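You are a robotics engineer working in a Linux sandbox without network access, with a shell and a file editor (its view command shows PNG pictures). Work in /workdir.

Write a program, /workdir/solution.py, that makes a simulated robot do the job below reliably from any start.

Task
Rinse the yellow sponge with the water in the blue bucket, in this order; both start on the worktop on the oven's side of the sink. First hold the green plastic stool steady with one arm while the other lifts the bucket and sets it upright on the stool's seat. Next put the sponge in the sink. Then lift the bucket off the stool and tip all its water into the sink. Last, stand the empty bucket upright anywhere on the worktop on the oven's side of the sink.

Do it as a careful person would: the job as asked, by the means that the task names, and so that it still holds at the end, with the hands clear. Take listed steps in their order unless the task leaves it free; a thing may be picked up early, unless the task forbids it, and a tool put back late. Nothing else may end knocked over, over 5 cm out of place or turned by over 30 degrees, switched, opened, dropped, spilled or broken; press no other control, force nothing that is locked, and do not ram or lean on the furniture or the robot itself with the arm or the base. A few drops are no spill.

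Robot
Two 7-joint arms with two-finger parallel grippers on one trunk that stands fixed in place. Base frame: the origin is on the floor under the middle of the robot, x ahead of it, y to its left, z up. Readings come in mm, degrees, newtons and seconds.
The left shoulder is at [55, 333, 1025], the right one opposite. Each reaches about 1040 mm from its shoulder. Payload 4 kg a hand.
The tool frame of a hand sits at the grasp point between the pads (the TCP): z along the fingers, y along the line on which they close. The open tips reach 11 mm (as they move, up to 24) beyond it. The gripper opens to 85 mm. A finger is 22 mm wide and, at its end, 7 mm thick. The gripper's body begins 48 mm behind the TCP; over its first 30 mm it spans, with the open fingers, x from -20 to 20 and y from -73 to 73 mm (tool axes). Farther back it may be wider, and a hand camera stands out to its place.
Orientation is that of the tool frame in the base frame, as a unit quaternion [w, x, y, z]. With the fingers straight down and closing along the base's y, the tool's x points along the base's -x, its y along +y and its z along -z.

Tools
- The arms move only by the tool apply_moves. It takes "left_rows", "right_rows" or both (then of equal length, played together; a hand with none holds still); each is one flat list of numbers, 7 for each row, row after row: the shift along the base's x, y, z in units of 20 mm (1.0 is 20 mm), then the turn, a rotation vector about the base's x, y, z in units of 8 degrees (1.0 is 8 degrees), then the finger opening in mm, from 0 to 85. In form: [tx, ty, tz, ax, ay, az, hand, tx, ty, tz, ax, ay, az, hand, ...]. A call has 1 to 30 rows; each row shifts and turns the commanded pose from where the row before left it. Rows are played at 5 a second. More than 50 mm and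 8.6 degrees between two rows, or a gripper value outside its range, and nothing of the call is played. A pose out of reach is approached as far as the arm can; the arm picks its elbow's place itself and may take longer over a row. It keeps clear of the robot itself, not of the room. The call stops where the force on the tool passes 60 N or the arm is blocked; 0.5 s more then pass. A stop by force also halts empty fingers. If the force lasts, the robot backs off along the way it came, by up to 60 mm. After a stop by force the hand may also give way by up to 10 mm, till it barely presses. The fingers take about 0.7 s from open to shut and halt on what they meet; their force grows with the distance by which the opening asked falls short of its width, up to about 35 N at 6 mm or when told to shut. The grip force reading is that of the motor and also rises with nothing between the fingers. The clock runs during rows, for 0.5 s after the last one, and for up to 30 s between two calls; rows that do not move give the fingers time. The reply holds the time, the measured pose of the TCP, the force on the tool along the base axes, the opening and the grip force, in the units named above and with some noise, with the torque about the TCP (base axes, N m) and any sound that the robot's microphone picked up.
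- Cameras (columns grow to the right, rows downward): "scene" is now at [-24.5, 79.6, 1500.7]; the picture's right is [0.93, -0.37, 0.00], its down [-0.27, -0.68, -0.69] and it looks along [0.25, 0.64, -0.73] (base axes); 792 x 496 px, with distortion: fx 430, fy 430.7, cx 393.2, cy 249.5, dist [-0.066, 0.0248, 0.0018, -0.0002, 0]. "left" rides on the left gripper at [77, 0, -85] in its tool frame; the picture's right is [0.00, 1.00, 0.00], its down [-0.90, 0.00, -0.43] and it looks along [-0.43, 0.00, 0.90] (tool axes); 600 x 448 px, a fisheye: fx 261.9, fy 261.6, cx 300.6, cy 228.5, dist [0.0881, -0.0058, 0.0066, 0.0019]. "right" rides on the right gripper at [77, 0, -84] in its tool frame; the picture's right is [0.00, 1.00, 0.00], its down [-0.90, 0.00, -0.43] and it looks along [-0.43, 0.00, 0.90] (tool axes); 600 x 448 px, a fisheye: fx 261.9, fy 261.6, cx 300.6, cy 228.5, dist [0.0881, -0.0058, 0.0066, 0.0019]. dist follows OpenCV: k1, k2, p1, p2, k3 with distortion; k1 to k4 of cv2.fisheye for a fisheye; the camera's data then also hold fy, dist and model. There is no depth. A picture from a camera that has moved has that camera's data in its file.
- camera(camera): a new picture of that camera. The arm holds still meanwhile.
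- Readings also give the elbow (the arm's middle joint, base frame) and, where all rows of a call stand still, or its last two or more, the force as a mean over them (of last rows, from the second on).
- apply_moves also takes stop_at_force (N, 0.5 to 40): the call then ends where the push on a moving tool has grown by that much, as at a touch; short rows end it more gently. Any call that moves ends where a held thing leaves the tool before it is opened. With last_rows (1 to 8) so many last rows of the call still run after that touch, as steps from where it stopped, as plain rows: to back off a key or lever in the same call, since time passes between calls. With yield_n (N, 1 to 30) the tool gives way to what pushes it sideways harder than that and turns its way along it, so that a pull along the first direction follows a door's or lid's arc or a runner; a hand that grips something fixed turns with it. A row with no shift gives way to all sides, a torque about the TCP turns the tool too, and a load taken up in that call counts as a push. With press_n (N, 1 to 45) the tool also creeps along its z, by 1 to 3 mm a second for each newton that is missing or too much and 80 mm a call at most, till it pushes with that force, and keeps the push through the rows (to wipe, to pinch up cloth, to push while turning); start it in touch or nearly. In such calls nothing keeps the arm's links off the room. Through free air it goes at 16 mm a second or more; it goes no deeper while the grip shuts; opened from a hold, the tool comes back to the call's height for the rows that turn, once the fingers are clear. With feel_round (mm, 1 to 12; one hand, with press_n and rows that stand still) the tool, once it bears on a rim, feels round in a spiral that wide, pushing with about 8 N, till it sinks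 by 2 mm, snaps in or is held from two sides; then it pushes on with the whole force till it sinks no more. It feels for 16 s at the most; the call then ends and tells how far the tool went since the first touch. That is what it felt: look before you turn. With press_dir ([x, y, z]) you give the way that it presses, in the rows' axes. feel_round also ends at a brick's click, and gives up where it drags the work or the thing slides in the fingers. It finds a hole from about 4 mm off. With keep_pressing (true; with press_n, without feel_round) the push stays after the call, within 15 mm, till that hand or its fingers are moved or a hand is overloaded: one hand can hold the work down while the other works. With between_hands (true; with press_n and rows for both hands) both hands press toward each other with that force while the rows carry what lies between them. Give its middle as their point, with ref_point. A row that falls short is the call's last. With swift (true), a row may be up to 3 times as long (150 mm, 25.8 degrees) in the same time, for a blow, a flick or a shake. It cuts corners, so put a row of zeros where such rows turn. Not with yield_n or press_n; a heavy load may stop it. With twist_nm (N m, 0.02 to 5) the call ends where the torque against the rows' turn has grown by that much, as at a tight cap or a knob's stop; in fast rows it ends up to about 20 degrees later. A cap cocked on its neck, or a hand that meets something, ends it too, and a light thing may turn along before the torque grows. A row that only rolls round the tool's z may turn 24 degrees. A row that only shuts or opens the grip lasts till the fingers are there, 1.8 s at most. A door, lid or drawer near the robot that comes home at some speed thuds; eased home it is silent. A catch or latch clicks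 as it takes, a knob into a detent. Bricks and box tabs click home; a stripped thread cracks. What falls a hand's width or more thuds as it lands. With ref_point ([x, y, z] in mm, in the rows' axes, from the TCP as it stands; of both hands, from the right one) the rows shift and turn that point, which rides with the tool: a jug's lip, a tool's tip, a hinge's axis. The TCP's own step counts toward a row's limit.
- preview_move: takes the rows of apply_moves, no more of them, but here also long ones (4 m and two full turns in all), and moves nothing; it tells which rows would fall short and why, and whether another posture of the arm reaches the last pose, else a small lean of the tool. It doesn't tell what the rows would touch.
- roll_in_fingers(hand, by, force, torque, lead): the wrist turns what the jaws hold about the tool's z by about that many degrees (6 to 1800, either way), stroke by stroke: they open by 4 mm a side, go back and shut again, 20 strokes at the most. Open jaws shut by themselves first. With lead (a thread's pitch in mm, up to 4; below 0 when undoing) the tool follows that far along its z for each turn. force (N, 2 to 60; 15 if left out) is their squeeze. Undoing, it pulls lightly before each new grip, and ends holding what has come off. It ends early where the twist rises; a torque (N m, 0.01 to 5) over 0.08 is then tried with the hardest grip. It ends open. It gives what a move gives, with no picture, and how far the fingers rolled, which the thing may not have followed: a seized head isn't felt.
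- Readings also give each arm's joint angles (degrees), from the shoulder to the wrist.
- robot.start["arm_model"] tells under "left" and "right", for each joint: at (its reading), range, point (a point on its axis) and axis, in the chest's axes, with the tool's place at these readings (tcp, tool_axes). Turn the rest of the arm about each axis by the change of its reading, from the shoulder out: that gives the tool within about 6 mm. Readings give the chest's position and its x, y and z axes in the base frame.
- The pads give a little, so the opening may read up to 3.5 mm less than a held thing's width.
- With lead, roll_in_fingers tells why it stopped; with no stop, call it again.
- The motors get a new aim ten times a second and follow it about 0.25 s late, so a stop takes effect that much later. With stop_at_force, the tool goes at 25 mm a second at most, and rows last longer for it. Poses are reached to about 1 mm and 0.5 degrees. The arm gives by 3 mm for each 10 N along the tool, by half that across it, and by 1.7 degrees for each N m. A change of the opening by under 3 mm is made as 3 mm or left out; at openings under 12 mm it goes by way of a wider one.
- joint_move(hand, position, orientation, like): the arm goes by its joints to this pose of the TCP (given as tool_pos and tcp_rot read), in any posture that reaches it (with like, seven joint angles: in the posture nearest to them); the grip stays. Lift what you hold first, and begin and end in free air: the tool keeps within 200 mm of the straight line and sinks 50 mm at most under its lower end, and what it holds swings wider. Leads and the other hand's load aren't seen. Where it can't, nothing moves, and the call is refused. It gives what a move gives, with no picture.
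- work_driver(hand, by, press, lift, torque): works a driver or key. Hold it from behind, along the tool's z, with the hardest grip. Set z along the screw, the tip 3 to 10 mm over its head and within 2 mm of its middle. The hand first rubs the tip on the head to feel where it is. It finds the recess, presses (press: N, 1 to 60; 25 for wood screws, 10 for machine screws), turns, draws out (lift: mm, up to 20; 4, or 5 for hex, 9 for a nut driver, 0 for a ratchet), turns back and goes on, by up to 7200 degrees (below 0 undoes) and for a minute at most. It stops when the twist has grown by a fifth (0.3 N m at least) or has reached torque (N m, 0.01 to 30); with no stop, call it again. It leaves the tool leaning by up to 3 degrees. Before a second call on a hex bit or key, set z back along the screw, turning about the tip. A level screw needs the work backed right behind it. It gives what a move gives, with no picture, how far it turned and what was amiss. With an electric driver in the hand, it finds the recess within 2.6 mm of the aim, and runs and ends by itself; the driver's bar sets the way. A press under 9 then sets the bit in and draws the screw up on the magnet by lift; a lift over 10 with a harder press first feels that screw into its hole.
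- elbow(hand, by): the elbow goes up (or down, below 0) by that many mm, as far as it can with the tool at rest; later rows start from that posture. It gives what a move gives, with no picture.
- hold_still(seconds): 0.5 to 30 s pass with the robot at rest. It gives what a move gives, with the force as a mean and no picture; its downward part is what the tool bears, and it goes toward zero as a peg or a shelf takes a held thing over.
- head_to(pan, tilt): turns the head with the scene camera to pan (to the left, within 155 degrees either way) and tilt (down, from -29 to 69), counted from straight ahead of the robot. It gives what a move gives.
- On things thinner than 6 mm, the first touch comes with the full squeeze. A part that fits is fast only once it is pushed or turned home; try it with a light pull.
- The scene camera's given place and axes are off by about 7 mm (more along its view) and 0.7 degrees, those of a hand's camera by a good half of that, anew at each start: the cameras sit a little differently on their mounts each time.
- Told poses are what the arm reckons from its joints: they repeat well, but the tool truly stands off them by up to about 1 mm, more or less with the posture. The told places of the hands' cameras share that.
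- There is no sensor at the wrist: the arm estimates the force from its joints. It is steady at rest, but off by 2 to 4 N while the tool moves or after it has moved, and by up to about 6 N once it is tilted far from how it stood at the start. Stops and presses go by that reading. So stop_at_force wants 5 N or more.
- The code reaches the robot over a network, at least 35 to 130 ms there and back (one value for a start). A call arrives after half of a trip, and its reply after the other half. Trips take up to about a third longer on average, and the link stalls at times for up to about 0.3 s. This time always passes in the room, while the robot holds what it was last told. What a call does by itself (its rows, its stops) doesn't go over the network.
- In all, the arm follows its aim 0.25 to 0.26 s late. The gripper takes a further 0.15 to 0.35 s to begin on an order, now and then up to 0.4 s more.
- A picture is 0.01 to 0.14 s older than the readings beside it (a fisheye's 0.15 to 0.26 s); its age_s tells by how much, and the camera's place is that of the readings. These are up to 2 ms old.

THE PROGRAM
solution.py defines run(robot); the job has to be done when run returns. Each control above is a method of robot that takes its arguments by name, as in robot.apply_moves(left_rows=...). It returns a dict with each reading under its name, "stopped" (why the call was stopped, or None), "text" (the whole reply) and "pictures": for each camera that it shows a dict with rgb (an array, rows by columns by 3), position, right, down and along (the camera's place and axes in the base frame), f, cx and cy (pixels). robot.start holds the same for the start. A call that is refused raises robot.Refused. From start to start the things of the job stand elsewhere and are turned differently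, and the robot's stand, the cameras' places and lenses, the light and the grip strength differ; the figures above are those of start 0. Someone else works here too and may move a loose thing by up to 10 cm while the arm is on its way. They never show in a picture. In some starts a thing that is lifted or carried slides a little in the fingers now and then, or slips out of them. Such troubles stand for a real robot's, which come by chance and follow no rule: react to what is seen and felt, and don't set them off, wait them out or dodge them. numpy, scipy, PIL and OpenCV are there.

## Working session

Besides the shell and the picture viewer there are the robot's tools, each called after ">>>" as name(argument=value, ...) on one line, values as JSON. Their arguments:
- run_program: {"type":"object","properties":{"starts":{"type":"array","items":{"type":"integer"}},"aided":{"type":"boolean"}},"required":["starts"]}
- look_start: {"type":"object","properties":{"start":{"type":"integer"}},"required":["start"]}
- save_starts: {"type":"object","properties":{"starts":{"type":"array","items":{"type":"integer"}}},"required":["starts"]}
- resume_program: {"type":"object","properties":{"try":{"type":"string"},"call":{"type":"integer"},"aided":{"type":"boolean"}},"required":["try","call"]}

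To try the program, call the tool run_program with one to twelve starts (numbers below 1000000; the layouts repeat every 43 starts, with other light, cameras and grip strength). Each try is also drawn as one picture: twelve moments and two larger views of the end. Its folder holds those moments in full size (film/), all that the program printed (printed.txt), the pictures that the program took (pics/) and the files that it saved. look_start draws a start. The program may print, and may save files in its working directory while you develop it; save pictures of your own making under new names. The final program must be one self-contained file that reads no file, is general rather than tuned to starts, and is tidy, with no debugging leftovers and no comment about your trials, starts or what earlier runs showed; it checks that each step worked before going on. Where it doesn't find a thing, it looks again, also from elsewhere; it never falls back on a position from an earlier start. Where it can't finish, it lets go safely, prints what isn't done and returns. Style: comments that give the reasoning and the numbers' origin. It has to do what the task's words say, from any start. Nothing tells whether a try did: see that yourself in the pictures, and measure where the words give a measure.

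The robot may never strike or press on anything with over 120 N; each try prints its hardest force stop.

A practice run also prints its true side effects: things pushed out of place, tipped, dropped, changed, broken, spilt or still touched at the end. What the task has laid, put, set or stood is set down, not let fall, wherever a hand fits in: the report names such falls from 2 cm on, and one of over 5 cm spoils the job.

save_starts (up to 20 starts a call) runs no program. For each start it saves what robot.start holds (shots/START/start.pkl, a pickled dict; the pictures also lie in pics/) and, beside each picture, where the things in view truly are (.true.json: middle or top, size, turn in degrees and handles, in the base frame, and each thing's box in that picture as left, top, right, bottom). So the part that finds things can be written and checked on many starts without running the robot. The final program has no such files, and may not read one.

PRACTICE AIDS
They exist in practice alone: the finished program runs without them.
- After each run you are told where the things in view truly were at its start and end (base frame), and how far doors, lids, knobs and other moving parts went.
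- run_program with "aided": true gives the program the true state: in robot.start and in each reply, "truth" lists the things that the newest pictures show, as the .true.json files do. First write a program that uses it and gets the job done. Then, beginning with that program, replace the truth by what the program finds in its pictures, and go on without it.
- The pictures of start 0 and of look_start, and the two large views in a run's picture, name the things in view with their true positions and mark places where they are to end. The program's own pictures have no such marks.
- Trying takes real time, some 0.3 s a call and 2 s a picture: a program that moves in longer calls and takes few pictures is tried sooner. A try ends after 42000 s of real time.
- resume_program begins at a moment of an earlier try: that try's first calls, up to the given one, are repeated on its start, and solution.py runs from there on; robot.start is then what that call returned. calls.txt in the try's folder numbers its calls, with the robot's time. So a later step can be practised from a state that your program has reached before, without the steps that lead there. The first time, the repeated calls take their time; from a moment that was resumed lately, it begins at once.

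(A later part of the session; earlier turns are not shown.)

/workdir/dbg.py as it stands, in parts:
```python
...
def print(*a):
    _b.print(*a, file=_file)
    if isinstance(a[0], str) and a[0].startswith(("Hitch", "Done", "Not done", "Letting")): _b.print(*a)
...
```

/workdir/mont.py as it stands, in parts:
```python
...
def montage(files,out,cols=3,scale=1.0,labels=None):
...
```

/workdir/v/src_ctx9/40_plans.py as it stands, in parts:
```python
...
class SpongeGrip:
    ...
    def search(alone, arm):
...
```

>>> run_program(starts=[172,174,177,181,183,186,187,189,191,194,195,202])

```text
start 172: the program ran to its end; ended at 336 s after 148 calls; force stops 0; side effects: none; picture: runs/033_start172/film.png
truly, at the start (base frame, mm): plastic stool middle [555.0, 163.0, 225.0], turned -11.0 degrees; bucket middle [147.0, 628.0, 1042.0], turned -140.0 degrees; green stool seat top [555.0, 163.0, 450.0], turned -11.0 degrees; sink bowl inside top [622.0, 793.0, 740.0], turned 0.0 degrees; sink bowl middle [622.0, 794.0, 752.0], turned 0.0 degrees; left baking unit worktop top [-6.0, 788.0, 910.0], turned 0.0 degrees; bucket handle middle [61.0, 729.0, 1148.0], turned to 93.0 degrees (shut 93.0, open -93.0)
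truly, at the end (base frame, mm): plastic stool middle [557.0, 162.0, 225.0], turned -12.0 degrees; bucket middle [160.0, 836.0, 1042.0], turned 84.0 degrees; green stool seat top [557.0, 162.0, 450.0], turned -12.0 degrees; sink bowl inside top [622.0, 793.0, 740.0], turned 0.0 degrees; sink bowl middle [622.0, 794.0, 752.0], turned 0.0 degrees; left baking unit worktop top [-6.0, 788.0, 910.0], turned 0.0 degrees; bucket handle middle [292.0, 823.0, 1148.0], turned to 93.0 degrees (shut 93.0, open -93.0)
truly, parts that move: bucket handle turns from 93 (shut) to -93 (open) degrees: 93 at the start, 93 to 93 on the way, 93 at the end; left baking unit sink cupboard door turns from 0 (shut) to 94 (open) degrees: 0 at the start, 0 to 0 on the way, 0 at the end; right baking unit sink cupboard door turns from 0 (shut) to 94 (open) degrees: 0 at the start, 0 to 0 on the way, 0 at the end; tap spout turns from 0 (shut) to 60 (open) degrees: 0 at the start, 0 to 0 on the way, 0 at the end; top baking unit drawer slides from 0 (shut) to 475 (open) mm: 0 at the start, 0 to 0 on the way, 0 at the end; second baking unit drawer slides from 0 (shut) to 475 (open) mm: 0 at the start, 0 to 0 on the way, 0 at the end; tap lever turns from 0 (shut) to 40 (open) degrees: -0 at the start, -0 to -0 on the way, -0 at the end; kitchen scale tare button slides from 0 (shut) to 2 (open) mm: -0 at the start, -0 to -0 on the way, -0 at the end
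Done.

start 174: the program ran to its end; ended at 373 s after 159 calls; force stops 0; side effects: none; picture: runs/033_start174/film.png
truly, at the start (base frame, mm): plastic stool middle [140.0, -613.0, 225.0], turned -5.0 degrees; bucket middle [579.0, -174.0, 1042.0], turned 90.0 degrees; green stool seat top [140.0, -613.0, 450.0], turned -5.0 degrees; sponge middle [877.0, -274.0, 926.0]; sink bowl inside top [743.0, -622.0, 740.0], turned -90.0 degrees; sink bowl middle [745.0, -622.0, 752.0], turned -90.0 degrees; left baking unit worktop top [738.0, 7.0, 910.0], turned -90.0 degrees; kitchen scale tare button middle [524.0, 68.0, 929.0], slid to -0.0 (shut 0.0, open 2.0); kitchen scale middle [610.0, 123.0, 919.0], turned -90.0 degrees
truly, at the end (base frame, mm): plastic stool middle [142.0, -620.0, 225.0], turned -6.0 degrees; bucket middle [659.0, -200.0, 1042.0], turned 27.0 degrees; green stool seat top [142.0, -620.0, 450.0], turned -6.0 degrees; sink bowl inside top [743.0, -622.0, 740.0], turned -90.0 degrees; sink bowl middle [745.0, -622.0, 752.0], turned -90.0 degrees; left baking unit worktop top [738.0, 7.0, 910.0], turned -90.0 degrees; left baking unit sink cupboard door middle [477.0, -428.0, 443.0], turned to 0.0 degrees (shut 0.0, open 94.0); bucket handle middle [719.0, -318.0, 1148.0], turned to 93.0 degrees (shut 93.0, open -93.0); right baking unit sink cupboard door middle [477.0, -816.0, 443.0], turned to 0.0 degrees (shut 0.0, open 94.0)
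truly, parts that move: kitchen scale tare button slides from 0 (shut) to 2 (open) mm: -0 at the start, -0 to -0 on the way, -0 at the end; bucket handle turns from 93 (shut) to -93 (open) degrees: 93 at the start, 82.9 to 93 on the way, 93 at the end; tap spout turns from 0 (shut) to 60 (open) degrees: 0 at the start, 0 to 0 on the way, 0 at the end; tap lever turns from 0 (shut) to 40 (open) degrees: -0 at the start, -0 to -0 on the way, -0 at the end; left baking unit sink cupboard door turns from 0 (shut) to 94 (open) degrees: 0 at the start, 0 to 0 on the way, 0 at the end; right baking unit sink cupboard door turns from 0 (shut) to 94 (open) degrees: 0 at the start, 0 to 0 on the way, 0 at the end; top baking unit drawer slides from 0 (shut) to 475 (open) mm: 0 at the start, 0 to 0 on the way, 0 at the end
Done.

start 177: the program ran to its end; ended at 592 s after 225 calls; force stops 0; side effects: none; picture: runs/033_start177/film.png
truly, at the start (base frame, mm): plastic stool middle [125.0, 613.0, 225.0], turned 95.0 degrees; bucket middle [518.0, 696.0, 1042.0], turned -55.0 degrees; green stool seat top [125.0, 613.0, 450.0], turned 95.0 degrees; sponge middle [837.0, 604.0, 926.0]; sink bowl inside top [593.0, 228.0, 740.0], turned -90.0 degrees; sink bowl middle [595.0, 228.0, 752.0], turned -90.0 degrees; bucket handle middle [410.0, 619.0, 1148.0], turned to 93.0 degrees (shut 93.0, open -93.0); tap spout middle [750.0, 228.0, 1182.0], turned to 0.0 degrees (shut 0.0, open 60.0); pastry brush middle [460.0, -320.0, 916.0], turned -178.0 degrees; tap lever middle [828.0, 168.0, 982.0], turned to -0.0 degrees (shut 0.0, open 40.0)
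truly, at the end (base frame, mm): plastic stool middle [111.0, 624.0, 225.0], turned 98.0 degrees; bucket middle [529.0, 658.0, 1042.0], turned -40.0 degrees; green stool seat top [111.0, 624.0, 450.0], turned 98.0 degrees; sink bowl inside top [593.0, 228.0, 740.0], turned -90.0 degrees; sink bowl middle [595.0, 228.0, 752.0], turned -90.0 degrees; left baking unit sink cupboard door middle [327.0, 422.0, 443.0], turned to 0.0 degrees (shut 0.0, open 94.0)
truly, parts that move: bucket handle turns from 93 (shut) to -93 (open) degrees: 93 at the start, 75.6 to 93 on the way, 93 at the end; tap spout turns from 0 (shut) to 60 (open) degrees: 0 at the start, 0 to 0 on the way, 0 at the end; tap lever turns from 0 (shut) to 40 (open) degrees: -0 at the start, -0 to -0 on the way, -0 at the end; kitchen scale tare button slides from 0 (shut) to 2 (open) mm: -0 at the start, -0 to -0 on the way, -0 at the end; top baking unit drawer slides from 0 (shut) to 475 (open) mm: 0 at the start, 0 to 0 on the way, 0 at the end; second baking unit drawer slides from 0 (shut) to 475 (open) mm: 0 at the start, 0 to 0 on the way, 0 at the end; left baking unit sink cupboard door turns from 0 (shut) to 94 (open) degrees: 0 at the start, 0 to 0 on the way, 0 at the end; top deck oven temperature dial turns from 0 (shut) to 270 (open) degrees: -0 at the start, -0 to -0 on the way, -0 at the end
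Hitch: the left arm was stopped on its way.
Done.

start 181: the program ran to its end; ended at 379 s after 151 calls; force stops 0; side effects: none; picture: runs/033_start181/film.png
truly, at the start (base frame, mm): plastic stool middle [414.0, -240.0, 225.0], turned -13.0 degrees; bucket middle [403.0, 472.0, 1042.0], turned -135.0 degrees; green stool seat top [414.0, -240.0, 450.0], turned -13.0 degrees; sponge middle [653.0, 643.0, 926.0]; sink bowl inside top [895.0, 227.0, 740.0], turned -45.0 degrees; sink bowl middle [896.0, 228.0, 752.0], turned -45.0 degrees; bucket handle middle [309.0, 566.0, 1148.0], turned to 93.0 degrees (shut 93.0, open -93.0); kitchen scale middle [244.0, 689.0, 919.0], turned -45.0 degrees; top baking unit drawer middle [375.0, 650.0, 787.0], slid to 0.0 (shut 0.0, open 475.0)
truly, at the end (base frame, mm): plastic stool middle [415.0, -241.0, 225.0], turned -14.0 degrees; bucket middle [598.0, 514.0, 1042.0], turned 170.0 degrees; green stool seat top [415.0, -241.0, 450.0], turned -14.0 degrees; sink bowl inside top [895.0, 227.0, 740.0], turned -45.0 degrees; sink bowl middle [896.0, 228.0, 752.0], turned -45.0 degrees; left baking unit worktop top [447.0, 668.0, 910.0], turned -45.0 degrees; bucket handle middle [621.0, 644.0, 1148.0], turned to 93.0 degrees (shut 93.0, open -93.0)
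truly, parts that move: bucket handle turns from 93 (shut) to -93 (open) degrees: 93 at the start, 84.4 to 93 on the way, 93 at the end; top baking unit drawer slides from 0 (shut) to 475 (open) mm: 0 at the start, 0 to 0 on the way, 0 at the end; left baking unit sink cupboard door turns from 0 (shut) to 94 (open) degrees: 0 at the start, 0 to 0 on the way, 0 at the end; tap spout turns from 0 (shut) to 60 (open) degrees: 0 at the start, 0 to 0 on the way, 0 at the end; kitchen scale tare button slides from 0 (shut) to 2 (open) mm: -0 at the start, -0 to -0 on the way, -0 at the end; second baking unit drawer slides from 0 (shut) to 475 (open) mm: 0 at the start, 0 to 0 on the way, 0 at the end; tap lever turns from 0 (shut) to 40 (open) degrees: -0 at the start, -0 to -0 on the way, -0 at the end
Done.

start 183: the program ran to its end; ended at 373 s after 157 calls; force stops 0; side effects: none; picture: runs/033_start183/film.png
truly, at the start (base frame, mm): plastic stool middle [492.0, 181.0, 225.0], turned 84.0 degrees; bucket middle [403.0, 660.0, 1042.0], turned 99.0 degrees; green stool seat top [492.0, 181.0, 450.0], turned 84.0 degrees; sponge middle [306.0, 956.0, 926.0]; sink bowl inside top [822.0, 843.0, 740.0], turned 0.0 degrees; sink bowl middle [822.0, 844.0, 752.0], turned 0.0 degrees; left baking unit worktop top [194.0, 838.0, 910.0], turned 0.0 degrees; bucket handle middle [534.0, 680.0, 1148.0], turned to 93.0 degrees (shut 93.0, open -93.0); kitchen scale tare button middle [146.0, 624.0, 929.0], slid to -0.0 (shut 0.0, open 2.0); kitchen scale middle [91.0, 710.0, 919.0], turned 0.0 degrees
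truly, at the end (base frame, mm): plastic stool middle [495.0, 180.0, 225.0], turned 83.0 degrees; bucket middle [390.0, 746.0, 1042.0], turned -107.0 degrees; green stool seat top [495.0, 180.0, 450.0], turned 83.0 degrees; sink bowl inside top [822.0, 843.0, 740.0], turned 0.0 degrees; sink bowl middle [822.0, 844.0, 752.0], turned 0.0 degrees; bucket handle middle [263.0, 785.0, 1148.0], turned to 93.0 degrees (shut 93.0, open -93.0); kitchen scale tare button middle [146.0, 624.0, 929.0], slid to -0.0 (shut 0.0, open 2.0)
truly, parts that move: bucket handle turns from 93 (shut) to -93 (open) degrees: 93 at the start, 90.2 to 93 on the way, 93 at the end; kitchen scale tare button slides from 0 (shut) to 2 (open) mm: -0 at the start, -0 to -0 on the way, -0 at the end; left baking unit sink cupboard door turns from 0 (shut) to 94 (open) degrees: 0 at the start, 0 to 0 on the way, 0 at the end; top baking unit drawer slides from 0 (shut) to 475 (open) mm: 0 at the start, 0 to 0 on the way, 0 at the end; second baking unit drawer slides from 0 (shut) to 475 (open) mm: 0 at the start, 0 to 0 on the way, 0 at the end; tap spout turns from 0 (shut) to 60 (open) degrees: 0 at the start, 0 to 0 on the way, 0 at the end; tap lever turns from 0 (shut) to 40 (open) degrees: -0 at the start, -0 to -0 on the way, -0 at the end
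Done.

start 186: the program ran to its end; ended at 399 s after 161 calls; force stops 0; side effects: none; picture: runs/033_start186/film.png
truly, at the start (base frame, mm): plastic stool middle [482.0, 108.0, 225.0], turned 128.0 degrees; bucket middle [342.0, 600.0, 1042.0], turned 94.0 degrees; green stool seat top [482.0, 108.0, 450.0], turned 128.0 degrees; sponge middle [323.0, 1027.0, 926.0]; sink bowl inside top [772.0, 793.0, 740.0], turned 0.0 degrees; sink bowl middle [772.0, 794.0, 752.0], turned 0.0 degrees; left baking unit worktop top [144.0, 788.0, 910.0], turned 0.0 degrees; bucket handle middle [475.0, 608.0, 1148.0], turned to 93.0 degrees (shut 93.0, open -93.0); kitchen scale tare button middle [85.0, 574.0, 929.0], slid to -0.0 (shut 0.0, open 2.0)
truly, at the end (base frame, mm): plastic stool middle [481.0, 113.0, 225.0], turned 128.0 degrees; bucket middle [345.0, 747.0, 1042.0], turned -123.0 degrees; green stool seat top [481.0, 113.0, 450.0], turned 128.0 degrees; sink bowl inside top [772.0, 793.0, 740.0], turned 0.0 degrees; sink bowl middle [772.0, 794.0, 752.0], turned 0.0 degrees; bucket handle middle [234.0, 820.0, 1148.0], turned to 93.0 degrees (shut 93.0, open -93.0)
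truly, parts that move: bucket handle turns from 93 (shut) to -93 (open) degrees: 93 at the start, 85.3 to 93 on the way, 93 at the end; kitchen scale tare button slides from 0 (shut) to 2 (open) mm: -0 at the start, -0 to -0 on the way, -0 at the end; tap spout turns from 0 (shut) to 60 (open) degrees: 0 at the start, 0 to 0 on the way, 0 at the end; left baking unit sink cupboard door turns from 0 (shut) to 94 (open) degrees: 0 at the start, 0 to 0 on the way, 0 at the end; tap lever turns from 0 (shut) to 40 (open) degrees: -0 at the start, -0 to -0 on the way, -0 at the end; top baking unit drawer slides from 0 (shut) to 475 (open) mm: 0 at the start, 0 to 0 on the way, 0 at the end; second baking unit drawer slides from 0 (shut) to 475 (open) mm: 0 at the start, 0 to 0 on the way, 0 at the end
Done.

start 187: the program ran to its end; ended at 407 s after 160 calls; force stops 0; side effects: none; picture: runs/033_start187/film.png
truly, at the start (base frame, mm): plastic stool middle [-10.0, 630.0, 225.0], turned 143.0 degrees; bucket middle [543.0, 721.0, 1042.0], turned 178.0 degrees; green stool seat top [-10.0, 630.0, 450.0], turned 143.0 degrees; sponge middle [791.0, 723.0, 926.0]; sink bowl inside top [693.0, 328.0, 740.0], turned -90.0 degrees; sink bowl middle [694.0, 328.0, 752.0], turned -90.0 degrees; pastry brush middle [560.0, -220.0, 916.0], turned -178.0 degrees
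truly, at the end (base frame, mm): plastic stool middle [-10.0, 632.0, 225.0], turned 143.0 degrees; bucket middle [583.0, 755.0, 1042.0], turned 177.0 degrees; green stool seat top [-10.0, 632.0, 450.0], turned 143.0 degrees; sink bowl inside top [693.0, 328.0, 740.0], turned -90.0 degrees; sink bowl middle [694.0, 328.0, 752.0], turned -90.0 degrees; bucket handle middle [591.0, 888.0, 1148.0], turned to 93.0 degrees (shut 93.0, open -93.0)
truly, parts that move: bucket handle turns from 93 (shut) to -93 (open) degrees: 93 at the start, 82.6 to 93 on the way, 93 at the end; kitchen scale tare button slides from 0 (shut) to 2 (open) mm: -0 at the start, -0 to -0 on the way, -0 at the end; top baking unit drawer slides from 0 (shut) to 475 (open) mm: 0 at the start, 0 to 0 on the way, 0 at the end; left baking unit sink cupboard door turns from 0 (shut) to 94 (open) degrees: 0 at the start, 0 to 0 on the way, 0 at the end; tap spout turns from 0 (shut) to 60 (open) degrees: 0 at the start, 0 to 0 on the way, 0 at the end; second baking unit drawer slides from 0 (shut) to 475 (open) mm: 0 at the start, 0 to 0 on the way, 0 at the end; tap lever turns from 0 (shut) to 40 (open) degrees: -0 at the start, -0 to -0 on the way, -0 at the end; right baking unit sink cupboard door turns from 0 (shut) to 94 (open) degrees: 0 at the start, 0 to 0 on the way, 0 at the end
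Done.

start 189: the program ran to its end; ended at 362 s after 151 calls; force stops 0; side effects: none; picture: runs/033_start189/film.png
truly, at the start (base frame, mm): plastic stool middle [434.0, 167.0, 225.0], turned -58.0 degrees; bucket middle [194.0, 695.0, 1042.0], turned 19.0 degrees; green stool seat top [434.0, 167.0, 450.0], turned -58.0 degrees; sink bowl inside top [672.0, 793.0, 740.0], turned 0.0 degrees; sink bowl middle [672.0, 794.0, 752.0], turned 0.0 degrees; left baking unit worktop top [44.0, 788.0, 910.0], turned 0.0 degrees; bucket handle middle [237.0, 569.0, 1148.0], turned to 93.0 degrees (shut 93.0, open -93.0)
truly, at the end (base frame, mm): plastic stool middle [435.0, 167.0, 225.0], turned -59.0 degrees; bucket middle [236.0, 681.0, 1042.0], turned -111.0 degrees; sink bowl inside top [672.0, 793.0, 740.0], turned 0.0 degrees; sink bowl middle [672.0, 794.0, 752.0], turned 0.0 degrees; bucket handle middle [112.0, 730.0, 1148.0], turned to 93.0 degrees (shut 93.0, open -93.0)
truly, parts that move: bucket handle turns from 93 (shut) to -93 (open) degrees: 93 at the start, 93 to 93 on the way, 93 at the end; tap spout turns from 0 (shut) to 60 (open) degrees: 0 at the start, 0 to 0 on the way, 0 at the end; left baking unit sink cupboard door turns from 0 (shut) to 94 (open) degrees: 0 at the start, 0 to 0 on the way, 0 at the end; kitchen scale tare button slides from 0 (shut) to 2 (open) mm: -0 at the start, -0 to -0 on the way, -0 at the end; top baking unit drawer slides from 0 (shut) to 475 (open) mm: 0 at the start, 0 to 0 on the way, 0 at the end; tap lever turns from 0 (shut) to 40 (open) degrees: -0 at the start, -0 to -0 on the way, -0 at the end
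Done.

start 191: the program ran to its end; ended at 387 s after 161 calls; force stops 0; side effects: none; picture: runs/033_start191/film.png
truly, at the start (base frame, mm): plastic stool middle [490.0, 162.0, 225.0], turned -77.0 degrees; bucket middle [256.0, 660.0, 1042.0], turned -81.0 degrees; green stool seat top [490.0, 162.0, 450.0], turned -77.0 degrees; sink bowl inside top [672.0, 793.0, 740.0], turned 0.0 degrees; sink bowl middle [672.0, 794.0, 752.0], turned 0.0 degrees; left baking unit worktop top [44.0, 788.0, 910.0], turned 0.0 degrees; bucket handle middle [125.0, 640.0, 1148.0], turned to 93.0 degrees (shut 93.0, open -93.0)
truly, at the end (base frame, mm): plastic stool middle [497.0, 161.0, 225.0], turned -78.0 degrees; bucket middle [249.0, 650.0, 1042.0], turned -161.0 degrees; green stool seat top [497.0, 161.0, 450.0], turned -78.0 degrees; sink bowl inside top [672.0, 793.0, 740.0], turned 0.0 degrees; sink bowl middle [672.0, 794.0, 752.0], turned 0.0 degrees; bucket handle middle [207.0, 776.0, 1148.0], turned to 93.0 degrees (shut 93.0, open -93.0)
truly, parts that move: bucket handle turns from 93 (shut) to -93 (open) degrees: 93 at the start, 93 to 93 on the way, 93 at the end; tap spout turns from 0 (shut) to 60 (open) degrees: 0 at the start, 0 to 0 on the way, 0 at the end; left baking unit sink cupboard door turns from 0 (shut) to 94 (open) degrees: 0 at the start, 0 to 0 on the way, 0 at the end; tap lever turns from 0 (shut) to 40 (open) degrees: -0 at the start, -0 to -0 on the way, -0 at the end; top baking unit drawer slides from 0 (shut) to 475 (open) mm: 0 at the start, 0 to 0 on the way, 0 at the end; kitchen scale tare button slides from 0 (shut) to 2 (open) mm: -0 at the start, -0 to -0 on the way, -0 at the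 end; second baking unit drawer slides from 0 (shut) to 475 (open) mm: 0 at the start, 0 to 0 on the way, 0 at the end
Done.

start 194: the program ran to its end; ended at 377 s after 142 calls; force stops 0; side effects: none; picture: runs/033_start194/film.png
truly, at the start (base frame, mm): plastic stool middle [427.0, 292.0, 225.0], turned -81.0 degrees; bucket middle [235.0, 680.0, 1042.0], turned -98.0 degrees; green stool seat top [427.0, 292.0, 450.0], turned -81.0 degrees; sink bowl inside top [622.0, 843.0, 740.0], turned 0.0 degrees; sink bowl middle [622.0, 844.0, 752.0], turned 0.0 degrees; left baking unit worktop top [-6.0, 838.0, 910.0], turned 0.0 degrees; bucket handle middle [104.0, 699.0, 1148.0], turned to 93.0 degrees (shut 93.0, open -93.0)
truly, at the end (base frame, mm): plastic stool middle [431.0, 287.0, 225.0], turned -83.0 degrees; bucket middle [200.0, 813.0, 1042.0], turned -143.0 degrees; sink bowl inside top [622.0, 843.0, 740.0], turned 0.0 degrees; sink bowl middle [622.0, 844.0, 752.0], turned 0.0 degrees; left baking unit worktop top [-6.0, 838.0, 910.0], turned 0.0 degrees; bucket handle middle [120.0, 919.0, 1148.0], turned to 93.0 degrees (shut 93.0, open -93.0)
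truly, parts that move: bucket handle turns from 93 (shut) to -93 (open) degrees: 93 at the start, 93 to 93 on the way, 93 at the end; left baking unit sink cupboard door turns from 0 (shut) to 94 (open) degrees: 0 at the start, 0 to 0 on the way, 0 at the end; tap spout turns from 0 (shut) to 60 (open) degrees: 0 at the start, 0 to 0 on the way, 0 at the end; right baking unit sink cupboard door turns from 0 (shut) to 94 (open) degrees: 0 at the start, 0 to 0 on the way, 0 at the end; top baking unit drawer slides from 0 (shut) to 475 (open) mm: 0 at the start, 0 to 0 on the way, 0 at the end; second baking unit drawer slides from 0 (shut) to 475 (open) mm: 0 at the start, 0 to 0 on the way, 0 at the end; tap lever turns from 0 (shut) to 40 (open) degrees: -0 at the start, -0 to -0 on the way, -0 at the end
Done.

start 195: the program ran to its end; ended at 372 s after 145 calls; force stops 0; side effects: none; picture: runs/033_start195/film.png
truly, at the start (base frame, mm): plastic stool middle [392.0, -181.0, 225.0], turned 151.0 degrees; bucket middle [494.0, 420.0, 1042.0], turned 47.0 degrees; green stool seat top [392.0, -181.0, 450.0], turned 151.0 degrees; sponge middle [571.0, 775.0, 926.0]; sink bowl inside top [895.0, 227.0, 740.0], turned -45.0 degrees; sink bowl middle [896.0, 228.0, 752.0], turned -45.0 degrees; left baking unit worktop top [447.0, 668.0, 910.0], turned -45.0 degrees; bucket handle middle [590.0, 329.0, 1148.0], turned to 93.0 degrees (shut 93.0, open -93.0); kitchen scale tare button middle [168.0, 585.0, 929.0], slid to -0.0 (shut 0.0, open 2.0)
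truly, at the end (base frame, mm): plastic stool middle [385.0, -183.0, 225.0], turned 153.0 degrees; bucket middle [603.0, 525.0, 1042.0], turned 176.0 degrees; green stool seat top [385.0, -183.0, 450.0], turned 153.0 degrees; sink bowl inside top [895.0, 227.0, 740.0], turned -45.0 degrees; sink bowl middle [896.0, 228.0, 752.0], turned -45.0 degrees; left baking unit worktop top [447.0, 668.0, 910.0], turned -45.0 degrees; bucket handle middle [611.0, 657.0, 1148.0], turned to 93.0 degrees (shut 93.0, open -93.0)
truly, parts that move: bucket handle turns from 93 (shut) to -93 (open) degrees: 93 at the start, 79.1 to 93 on the way, 93 at the end; kitchen scale tare button slides from 0 (shut) to 2 (open) mm: -0 at the start, -0 to -0 on the way, -0 at the end; left baking unit sink cupboard door turns from 0 (shut) to 94 (open) degrees: 0 at the start, 0 to 0 on the way, 0 at the end; right baking unit sink cupboard door turns from 0 (shut) to 94 (open) degrees: 0 at the start, 0 to 0 on the way, 0 at the end; tap spout turns from 0 (shut) to 60 (open) degrees: 0 at the start, 0 to 0 on the way, 0 at the end; top baking unit drawer slides from 0 (shut) to 475 (open) mm: 0 at the start, 0 to 0 on the way, 0 at the end; tap lever turns from 0 (shut) to 40 (open) degrees: -0 at the start, -0 to -0 on the way, -0 at the end; second baking unit drawer slides from 0 (shut) to 475 (open) mm: 0 at the start, 0 to 0 on the way, 0 at the end
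Done.

start 202: the program ran to its end; ended at 561 s after 207 calls; force stops 0; side effects: none; picture: runs/033_start202/film.png
truly, at the start (base frame, mm): plastic stool middle [228.0, -527.0, 225.0], turned 158.0 degrees; bucket middle [658.0, -133.0, 1042.0], turned -141.0 degrees; green stool seat top [228.0, -527.0, 450.0], turned 158.0 degrees; sponge middle [975.0, 27.0, 926.0]; sink bowl inside top [743.0, -622.0, 740.0], turned -90.0 degrees; sink bowl middle [745.0, -622.0, 752.0], turned -90.0 degrees; left baking unit worktop top [738.0, 6.0, 910.0], turned -90.0 degrees; bucket handle middle [574.0, -30.0, 1148.0], turned to 93.0 degrees (shut 93.0, open -93.0); kitchen scale tare button middle [524.0, 176.0, 929.0], slid to -0.0 (shut 0.0, open 2.0); kitchen scale middle [610.0, 231.0, 919.0], turned -90.0 degrees; top baking unit drawer middle [675.0, 44.0, 787.0], slid to 0.0 (shut 0.0, open 475.0)
truly, at the end (base frame, mm): plastic stool middle [223.0, -520.0, 225.0], turned 159.0 degrees; bucket middle [635.0, -204.0, 1042.0], turned 180.0 degrees; green stool seat top [223.0, -520.0, 450.0], turned 159.0 degrees; sink bowl inside top [743.0, -622.0, 740.0], turned -90.0 degrees; sink bowl middle [745.0, -622.0, 752.0], turned -90.0 degrees; left baking unit worktop top [738.0, 6.0, 910.0], turned -90.0 degrees; left baking unit sink cupboard door middle [477.0, -428.0, 443.0], turned to 0.0 degrees (shut 0.0, open 94.0); right baking unit sink cupboard door middle [477.0, -816.0, 443.0], turned to 0.0 degrees (shut 0.0, open 94.0)
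truly, parts that move: bucket handle turns from 93 (shut) to -93 (open) degrees: 93 at the start, 93 to 93 on the way, 93 at the end; kitchen scale tare button slides from 0 (shut) to 2 (open) mm: -0 at the start, -0 to -0 on the way, -0 at the end; top baking unit drawer slides from 0 (shut) to 475 (open) mm: 0 at the start, 0 to 0 on the way, 0 at the end; tap spout turns from 0 (shut) to 60 (open) degrees: 0 at the start, 0 to 0 on the way, 0 at the end; tap lever turns from 0 (shut) to 40 (open) degrees: -0 at the start, -0 to -0 on the way, -0 at the end; left baking unit sink cupboard door turns from 0 (shut) to 94 (open) degrees: 0 at the start, 0 to 0 on the way, 0 at the end; right baking unit sink cupboard door turns from 0 (shut) to 94 (open) degrees: 0 at the start, 0 to 0 on the way, 0 at the end; second baking unit drawer slides from 0 (shut) to 475 (open) mm: 0 at the start, 0 to 0 on the way, 0 at the end
Done.
```

```bash
cd /workdir; grep -n -B14 -A14 "Hitch" runs/033_start177/log.txt | cut -c1-260; grep -H "STOPPED" runs/033_*/log.txt | cut -c1-260
```

```text
75-   PLAN pour 27s left sc 24 rooms [40, 40, 40] scores [37, 30, 40] grip 1
76-   #127 recheck bucket [30, 650] y125 [h265 seen 568 stray 0.00 firm 102]
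77- 356.5 #128  reach 0  free off [1, 0, 0] F [-2.0, 2.5, 0.9] w 60.5 q [-48, 59, 45, 95, -34, 79, -166]
78- 360.4 #129  reach 1 14 free off [-1, 0, 1] F [-1.2, 1.3, 0.9] w 60.5 q [-50, 68, 42, 95, -39, 71, -162]
79- 362.4 #130  grip 0 F [-2.6, 2.0, 1.0] w 11.3 q [-49, 69, 42, 94, -38, 72, -164]
80- 364.1 #131  reach 2  free off [1, -1, -1] F [-2.2, 1.8, -4.3] w 12.5 q [-66, 60, 40, 100, -38, 72, -142]
81- 365.8 #132  reach 3  free off [2, 0, 1] F [0.7, -1.0, -1.2] w 12.7 q [-85, 59, 37, 94, -33, 82, -125]
82- 367.2 #133  reach 4  free off [0, 0, -1] F [0.1, 0.3, -13.1] w 8.9 q [-85, 54, 39, 93, -30, 88, -126]
83- 368.3 #134  weight 13.5 F [-1.9, 0.3, -13.5] w 8.9 q [-84, 54, 40, 93, -30, 88, -126]
84- 370.1 #135  reach 3 7 free off [1, 0, 24] F [-0.3, -0.1, -12.7] w 8.9 q [-85, 56, 38, 94, -32, 84, -125]
85- 371.1 #136  reach 4  free off [-1, 0, 1] F [-0.3, 1.0, -13.8] w 8.9 q [-83, 53, 40, 94, -30, 87, -127]
86- 371.1 #136 == lift_bucket
87-   carry route 6 stops, rooms min [186, 49, 45] ends [186, 49, 73] [201, 55, 75] 0s
88-      #137 joint_move STOPPED stopped (left hand): the held thing left the tool; the commanded pose is now the measured one ['stopped (left hand): the held thing left the tool; the commanded pose is now the measured one']
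89:Hitch: the left arm was stopped on its way.
90- 375.6 #139  weight -0.3 F [-0.8, 0.8, 0.3] w 0.0 q [-81, 53, 42, 92, -28, 88, -123]
91- 377.5 #140 == let_go
92-   #143 sight bucket hand True [10, 655] y-6 450.0 [h265 seen 772 stray 0.00 firm 191]
93-   heading 105 lead 7.1
94- 380.9 #143 measured bucket [10, 655] y105
95-   PLAN pour 27s left sc 19 rooms [30, 40, 40] scores [20, 32, 40] grip 1
96-   #147 recheck bucket [10, 651] y105 [h265 seen 557 stray 0.00 firm 90]
97- 414.3 #148  reach 0  free off [0, -1, 0] F [-0.1, 3.0, 0.2] w 60.5 q [-48, 54, 38, 101, -24, 70, -163]
98- 418.2 #149  reach 1 14 free off [0, 0, 0] F [-1.2, 1.5, 1.5] w 60.5 q [-51, 64, 35, 100, -30, 62, -160]
99- 420.3 #150  grip 0 F [-1.5, 3.6, 1.2] w 9.6 q [-50, 65, 35, 100, -29, 62, -160]
100- 422.1 #151  reach 2  free off [0, 0, -1] F [0.9, 4.2, -3.2] w 10.3 q [-69, 57, 33, 101, -26, 66, -141]
101- 423.8 #152  reach 3  free off [1, -1, 1] F [-1.1, 2.3, -2.0] w 10.8 q [-88, 58, 30, 90, -23, 79, -125]
102- 425.3 #153  reach 4  free off [0, -2, -2] F [-1.9, -0.3, -13.1] w 7.9 q [-88, 54, 31, 89, -21, 87, -125]
103- 426.5 #154  weight 13.5 F [0.0, 1.2, -13.5] w 7.9 q [-88, 54, 31, 89, -21, 87, -125]
runs/033_start174/log.txt:      #37 apply_moves STOPPED None ['right hand out of reach, approached as far as the arm can: row 27 (row 27: joint 1, 6 at its end (1 is at the shoulder); short by 8.0 mm and 1.0 degrees)']
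runs/033_start174/log.txt:      #39 apply_moves STOPPED None ['right hand out of reach, approached as far as the arm can: row 3 (row 3: joint 1, 6 at its end (1 is at the shoulder); short by 14.0 mm and 1.0 degrees)']
runs/033_start177/log.txt:      #137 joint_move STOPPED stopped (left hand): the held thing left the tool; the commanded pose is now the measured one ['stopped (left hand): the held thing left the tool; the commanded pose is now the measured one']
runs/033_start187/log.txt:      #51 apply_moves STOPPED None ["left hand out of reach, approached as far as the arm can: row 1 (row 1: the arm can't take that pose from this posture; short by 0.0 mm and 4.0 degrees)"]
runs/033_start194/log.txt:      #40 apply_moves STOPPED None ["left hand out of reach, approached as far as the arm can: row 1 (row 1: the arm can't take that pose from this posture; short by 0.0 mm and 4.0 degrees)"]
runs/033_start202/log.txt:      #20 apply_moves STOPPED None ["right hand out of reach, approached as far as the arm can: row 1 (row 1: the arm can't take that pose from this posture; short by 0.0 mm and 4.0 degrees)"]
```

```bash
cd /workdir && python3 - <<'E'
import glob,re
for f in sorted(glob.glob('runs/033*/log.txt')):
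    L=open(f).read().split('\n')
    print(f)
    for i,l in enumerate(L):
        m=re.search(r'reach 3 7 (TOUCH|free) off \[.*?, .*?, (-?\d+)\]',l)
        if m: print('   ',re.sub(r' q \[.*?\]','',l)[:110])
        if m and m.group(1)=='TOUCH' and int(m.group(2))>=12 and 'reach 3 7' not in L[i+1]:
            for k in range(i+1,min(i+30,len(L))):
                if 'reach 0' in L[k] or 'reach 4' in L[k]: break
                print('        ',re.sub(r' q \[.*?\]','',L[k])[:110])
E
```

```text
runs/033_start172/log.txt
      76.2 #30  reach 3 7 free off [0, 0, 25] F [1.0, -0.8, -12.5] w 8.8
      93.5 #38  reach 3 7 TOUCH off [0, 0, 2] F [-0.6, 1.4, -9.1] w 8.8
     234.9 #99  reach 3 7 free off [-1, 0, 24] F [1.1, 0.1, -12.0] w 9.6
     315.1 #139  reach 3 7 TOUCH off [-1, -1, 7] F [1.8, 0.6, -3.7] w 9.6
runs/033_start174/log.txt
     103.2 #35  reach 3 7 free off [-1, 0, 26] F [0.1, -0.6, -12.8] w 7.6
     129.4 #45  reach 3 7 TOUCH off [0, 0, 8] F [-0.9, -1.6, -12.9] w 7.6
     279.5 #109  reach 3 7 free off [0, 1, 25] F [-1.4, 0.1, -14.1] w 7.6
     352.2 #146  reach 3 7 TOUCH off [-1, 1, 9] F [-0.6, -0.3, -6.8] w 7.6
runs/033_start177/log.txt
     170.6 #56  reach 3 7 free off [1, -2, 27] F [0.3, -0.5, -13.3] w 9.6
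     186.0 #64  reach 3 7 TOUCH off [-1, 1, 21] F [-0.1, 0.8, -6.3] w 7.9
     187.0 #65  reach 3 7 TOUCH off [-1, 1, 21] F [0.9, 1.8, -4.7] w 7.9
          188.2 #66  weight 5.8 F [0.5, 1.7, -5.8] w 7.9
          203.4 #71  reach 1 18 free off [0, -1, 21] F [1.1, -2.2, -0.9] w 8.9
          204.7 #72  reach 1 14 TOUCH off [0, 0, 18] F [0.2, 0.3, -3.2] w 8.4
     370.1 #135  reach 3 7 free off [1, 0, 24] F [-0.3, -0.1, -12.7] w 8.9
     428.1 #155  reach 3 7 free off [-1, 0, 25] F [-0.4, 2.1, -13.4] w 8.4
     508.7 #192  reach 3 7 TOUCH off [0, -1, 16] F [-1.1, 1.7, -1.7] w 7.9
     509.8 #193  reach 3 7 TOUCH off [-1, 0, 16] F [-0.3, 0.1, -2.7] w 7.9
          514.4 #194  reach 2 18 free off [1, 0, 32] F [-1.0, -2.6, -4.6] w 7.7
          519.5 #195  reach 1 18 free off [0, 0, 17] F [-0.6, 0.2, 1.8] w 7.9
          521.0 #196  reach 1 14 TOUCH off [0, -1, 12] F [-0.8, -0.9, -0.6] w 7.9
          522.5 #197  reach 1 14 TOUCH off [0, -1, 12] F [-0.5, -1.0, 0.0] w 8.4
runs/033_start181/log.txt
      84.3 #32  reach 3 7 free off [0, 0, 25] F [0.2, -0.4, -14.6] w 8.4
     110.9 #41  reach 3 7 TOUCH off [1, -1, 6] F [-2.1, 0.5, -7.6] w 8.4
     288.3 #105  reach 3 7 free off [-2, -2, 27] F [-2.3, -0.9, -12.8] w 8.7
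     357.5 #139  reach 3 7 TOUCH off [-1, -1, 5] F [0.7, 1.0, 0.2] w 8.7
runs/033_start183/log.txt
      74.8 #30  reach 3 7 free off [0, 0, 25] F [2.1, 1.4, -12.1] w 9.2
      90.8 #37  reach 3 7 TOUCH off [0, 0, 22] F [1.5, 1.8, -10.4] w 7.9
      91.9 #38  reach 3 7 TOUCH off [0, 0, 22] F [1.3, 1.6, -9.5] w 7.9
           93.1 #39  weight 11.6 F [1.5, 1.7, -11.6] w 7.9
          108.1 #44  reach 1 18 free off [-1, -1, 23] F [1.1, -0.1, -1.6] w 8.4
          109.4 #45  reach 1 14 TOUCH off [-1, -1, 20] F [3.0, 0.3, -3.4] w 8.4
          110.6 #46  reach 1 14 TOUCH off [-1, -1, 20] F [0.4, 1.4, -4.8] w 8.4
     274.3 #112  reach 3 7 free off [0, 0, 24] F [0.6, -0.4, -10.9] w 9.2
     350.1 #147  reach 3 7 TOUCH off [0, 0, 5] F [1.3, -0.9, -1.7] w 8.4
runs/033_start186/log.txt
      81.5 #32  reach 3 7 free off [0, 1, 26] F [2.7, 2.4, -11.7] w 9.2
     100.9 #39  reach 3 7 TOUCH off [1, 0, 10] F [-1.2, 0.3, -9.7] w 9.5
     310.9 #117  reach 3 7 free off [-1, 0, 25] F [3.0, 2.9, -13.2] w 7.5
     375.4 #149  reach 3 7 TOUCH off [0, -1, 20] F [1.7, 1.3, -4.1] w 7.5
     376.5 #150  reach 3 7 TOUCH off [0, -1, 20] F [2.0, 0.2, -5.5] w 7.5
          381.1 #151  reach 2 18 free off [0, 1, 40] F [1.3, 1.9, -5.4] w 8.0
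          386.3 #152  reach 1 18 free off [0, -1, 21] F [3.8, 3.3, 1.1] w 9.2
          387.8 #153  reach 1 14 TOUCH off [0, 0, 15] F [2.9, 1.4, -1.8] w 9.2
          389.2 #154  reach 1 14 TOUCH off [0, -1, 14] F [2.2, 2.3, -1.1] w 9.2
runs/033_start187/log.txt
      98.2 #37  reach 3 7 free off [1, -1, 25] F [0.3, 0.8, -13.3] w 7.9
     113.3 #44  reach 3 7 TOUCH off [0, 0, 6] F [-0.9, -0.2, -8.5] w 7.9
     302.0 #112  reach 3 7 free off [0, 0, 25] F [0.9, -1.4, -10.1] w 7.9
     384.7 #151  reach 3 7 TOUCH off [0, 0, 0] F [-0.8, -0.3, -2.7] w 6.5
runs/033_start189/log.txt
      67.3 #28  reach 3 7 free off [0, 0, 24] F [1.7, 0.0, -11.9] w 8.0
      82.8 #35  reach 3 7 TOUCH off [0, 0, 13] F [0.4, 0.0, -11.8] w 7.5
      83.9 #36  reach 3 7 TOUCH off [1, 0, 13] F [1.1, -0.6, -10.2] w 7.5
           85.0 #37  weight 11.7 F [1.2, -0.8, -11.7] w 7.5
           95.6 #41  reach 1 18 TOUCH off [55, 4, 68] F [1.4, 0.9, -7.8] w 7.5
           96.8 #42  weight 7.5 F [0.3, 0.6, -7.5] w 8.0
          100.5 #43  reach 1 18 free off [-1, 0, 16] F [2.0, -0.8, -3.0] w 8.0
          101.8 #44  reach 1 14 TOUCH off [0, -1, 12] F [0.4, -0.3, -4.2] w 8.0
          103.0 #45  reach 1 14 TOUCH off [-1, -1, 12] F [0.9, 0.5, -4.6] w 8.0
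     269.4 #107  reach 3 7 free off [0, 1, 25] F [2.9, 1.4, -13.7] w 9.2
     339.5 #139  reach 3 7 TOUCH off [1, 0, 9] F [1.9, -2.0, -2.1] w 8.5
runs/033_start191/log.txt
      69.7 #30  reach 3 7 free off [0, 0, 25] F [-0.1, 0.6, -11.0] w 8.4
      85.3 #37  reach 3 7 TOUCH off [0, 0, 4] F [-1.1, 0.6, -10.2] w 8.4
     300.4 #117  reach 3 7 free off [0, 0, 26] F [-0.7, 0.3, -11.8] w 8.4
     366.0 #151  reach 3 7 TOUCH off [0, 0, 4] F [1.1, 1.2, -3.6] w 8.8
runs/033_start194/log.txt
      77.4 #27  reach 3 7 free off [-1, -1, 26] F [2.6, -0.4, -14.6] w 9.4
      94.5 #33  reach 3 7 TOUCH off [0, 0, 3] F [1.4, -0.1, -11.8] w 9.7
     277.7 #98  reach 3 7 free off [1, -1, 25] F [0.9, 0.0, -12.6] w 7.6
     357.1 #133  reach 3 7 TOUCH off [1, -1, 3] F [0.0, 0.5, -1.7] w 7.6
runs/033_start195/log.txt
      83.6 #31  reach 3 7 free off [0, 1, 25] F [-1.5, -1.8, -10.2] w 7.6
      96.6 #37  reach 3 7 TOUCH off [0, 0, 2] F [-1.7, 0.5, -8.9] w 8.0
     288.6 #102  reach 3 7 free off [1, -1, 26] F [-1.8, 0.3, -15.9] w 6.7
     353.3 #136  reach 3 7 TOUCH off [-1, 0, -1] F [-0.9, -0.2, -1.1] w 6.7
runs/033_start202/log.txt
     173.8 #49  reach 3 7 free off [-1, 1, 25] F [0.9, -0.1, -11.1] w 8.5
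     192.3 #57  reach 3 7 TOUCH off [0, 0, 4] F [-0.4, 0.0, -12.8] w 8.5
     406.6 #139  reach 3 7 free off [0, 0, 25] F [-1.2, 0.2, -10.7] w 6.8
     484.2 #177  reach 3 7 TOUCH off [-2, -1, -1] F [1.8, 1.6, -2.5] w 6.8
```

View /workdir/runs/033_start177/film.png

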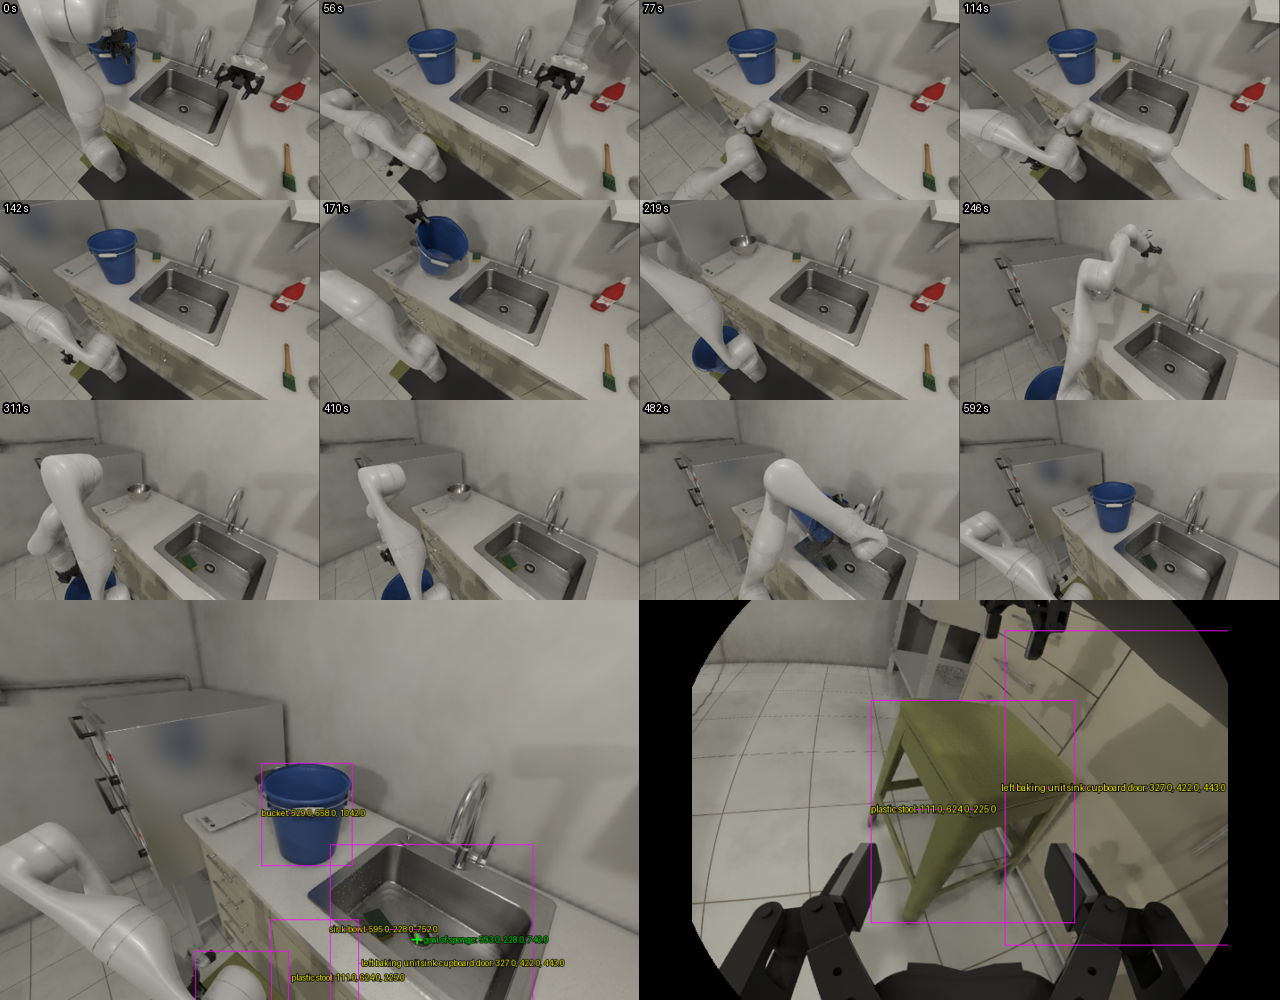

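```bash
cd /workdir && cat mont.py; for s in 172 177 186; do ls runs/033_start$s/pics | grep png | tail -4; done; grep -h "PLAN hold\|measured sponge" runs/033_*/log.txt | cut -c1-150
```

```text
import sys, cv2, numpy as np
def montage(files,out,cols=3,scale=1.0,labels=None):
    ims=[]
    for i,f in enumerate(files):
        im=cv2.imread(f) if isinstance(f,str) else f
        if scale!=1: im=cv2.resize(im,None,fx=scale,fy=scale,interpolation=cv2.INTER_AREA if scale<1 else cv2.INTER_CUBIC)
        im=im.copy()
        cv2.putText(im,labels[i] if labels else (f[-40:] if isinstance(f,str) else str(i)),(5,15),0,0.5,(0,255,255),1)
        ims.append(im)
    h=max(i.shape[0] for i in ims); w=max(i.shape[1] for i in ims)
    rows=(len(ims)+cols-1)//cols
    M=np.zeros((rows*h,cols*w,3),np.uint8)
    for k,im in enumerate(ims):
        M[k//cols*h:k//cols*h+im.shape[0],k%cols*w:k%cols*w+im.shape[1]]=im
    cv2.imwrite(out,M)
if __name__=='__main__':
    montage(sys.argv[4:],sys.argv[1],int(sys.argv[2]),float(sys.argv[3]))
106_left.png
111_left.png
117_left.png
182_left.png
239_left.png
245_left.png
254_right.png
263_left.png
125_left.png
130_left.png
137_left.png
195_left.png
   PLAN hold 2s ('right', 'leg', 36, 'ease 34', 'left sc 33 rooms [40, 40] scores [37, 37] grip 0')
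 135.2 #58 measured sponge [188, 931] y70
 192.0 #82 measured sponge [496, 708] y35
   PLAN hold 17s ('left', 'press', 40, 'ease 28', 'right sc 25 rooms [40, 40] scores [30, 29] grip 1')
 175.8 #69 measured sponge [876, -271] y7
 225.4 #92 measured sponge [694, -532] y70
   PLAN hold 11s ('right', 'press', 0, 'ease -16', 'left sc -26 rooms [36, 8] scores [-12, -17] grip 3')
   PLAN hold 17s ('right', 'press', 38, 'ease 12', 'left sc 6 rooms [39, 34] scores [13, 16] grip 1')
   PLAN hold 14s ('right', 'press', 36, 'ease 22', 'left sc 9 rooms [38, 40] scores [30, 23] grip 7')
 233.8 #88 measured sponge [836, 605] y33
 303.9 #118 measured sponge [548, 343] y68
   PLAN hold 4s ('right', 'leg', 33, 'ease 32', 'left sc 33 rooms [40, 40] scores [38, 39] grip 0')
 158.2 #64 measured sponge [656, 641] y88
 225.6 #87 measured sponge [783, 275] y55
   PLAN hold 2s ('right', 'leg', 36, 'ease 35', 'left sc 36 rooms [40, 40] scores [39, 39] grip 1')
 136.1 #61 measured sponge [303, 958] y73
 181.8 #73 measured sponge [308, 869] y73
 223.2 #96 measured sponge [723, 792] y41
   PLAN hold 2s ('right', 'leg', 30, 'ease 29', 'left sc 35 rooms [40, 40] scores [40, 39] grip 1')
 142.6 #61 measured sponge [322, 1023] y182
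 198.9 #76 measured sponge [257, 913] y182
 246.1 #99 measured sponge [648, 711] y39
   PLAN hold 9s ('right', 'press', 8, 'ease 4', 'left sc 30 rooms [40, 40] scores [40, 33] grip 0')
 163.7 #68 measured sponge [787, 727] y143
 243.3 #95 measured sponge [607, 286] y62
   PLAN hold 2s ('right', 'leg', 31, 'ease 31', 'left sc 35 rooms [40, 40] scores [39, 39] grip 1')
 128.6 #60 measured sponge [332, 936] y77
 193.2 #88 measured sponge [596, 721] y3
   PLAN hold 1s ('right', 'leg', 35, 'ease 33', 'left sc 34 rooms [40, 40] scores [39, 39] grip 0')
 126.0 #57 measured sponge [180, 1024] y170
 191.7 #74 measured sponge [153, 927] y170
 247.0 #100 measured sponge [538, 737] y15
   PLAN hold 1s ('right', 'leg', 35, 'ease 33', 'left sc 34 rooms [40, 40] scores [40, 39] grip 0')
 134.2 #54 measured sponge [224, 967] y50
 210.0 #79 measured sponge [557, 770] y-32
   PLAN hold 7s ('right', 'leg', 37, 'ease 28', 'left sc 25 rooms [40, 40] scores [39, 29] grip 1')
 140.7 #57 measured sponge [570, 776] y118
 215.6 #82 measured sponge [777, 287] y60
   PLAN hold 5s []
   PLAN hold 13s ('left', 'press', 36, 'ease 28', 'right sc 28 rooms [40, 40] scores [37, 33] grip 0')
   PLAN hold 22s ('left', 'press', 40, 'ease 18', 'right sc 16 rooms [40, 39] scores [40, 19] grip 0')
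 234.6 #78 measured sponge [976, 28] y56
 306.8 #98 measured sponge [885, -125] y55
 356.3 #121 measured sponge [654, -650] y75
```

```bash
cd /workdir && python3 - <<'E'
import glob,cv2,numpy as np
from mont import montage
ims=[];lab=[]
def blue(f):
    im=cv2.imread(f).astype(float); return (im[...,0]>1.45*im[...,2]+10)
def crop(f):
    m=blue(f); ys,xs=np.nonzero(cv2.morphologyEx(np.uint8(m),cv2.MORPH_OPEN,np.ones((9,9)))); cx,cy=int(np.median(xs)),int(np.median(ys))
    im=cv2.copyMakeBorder(cv2.imread(f),150,150,150,150,0)[cy+20:cy+280,cx+20:cx+280]
    return np.clip(im*1.7,0,255).astype(np.uint8)
for d in sorted(glob.glob('runs/033*')):
    fs=[f for f in sorted(glob.glob(d+'/pics/*.png')) if 'scene' not in f and '000_' not in f and blue(f).mean()>0.06]
    for f,t in ((fs[0],'first'),(fs[-1],'last')): ims.append(crop(f)); lab.append(d[-3:]+' '+t)
montage(ims,'v/empty.png',6,1.0,lab)
E
```

```text
(no output)
```

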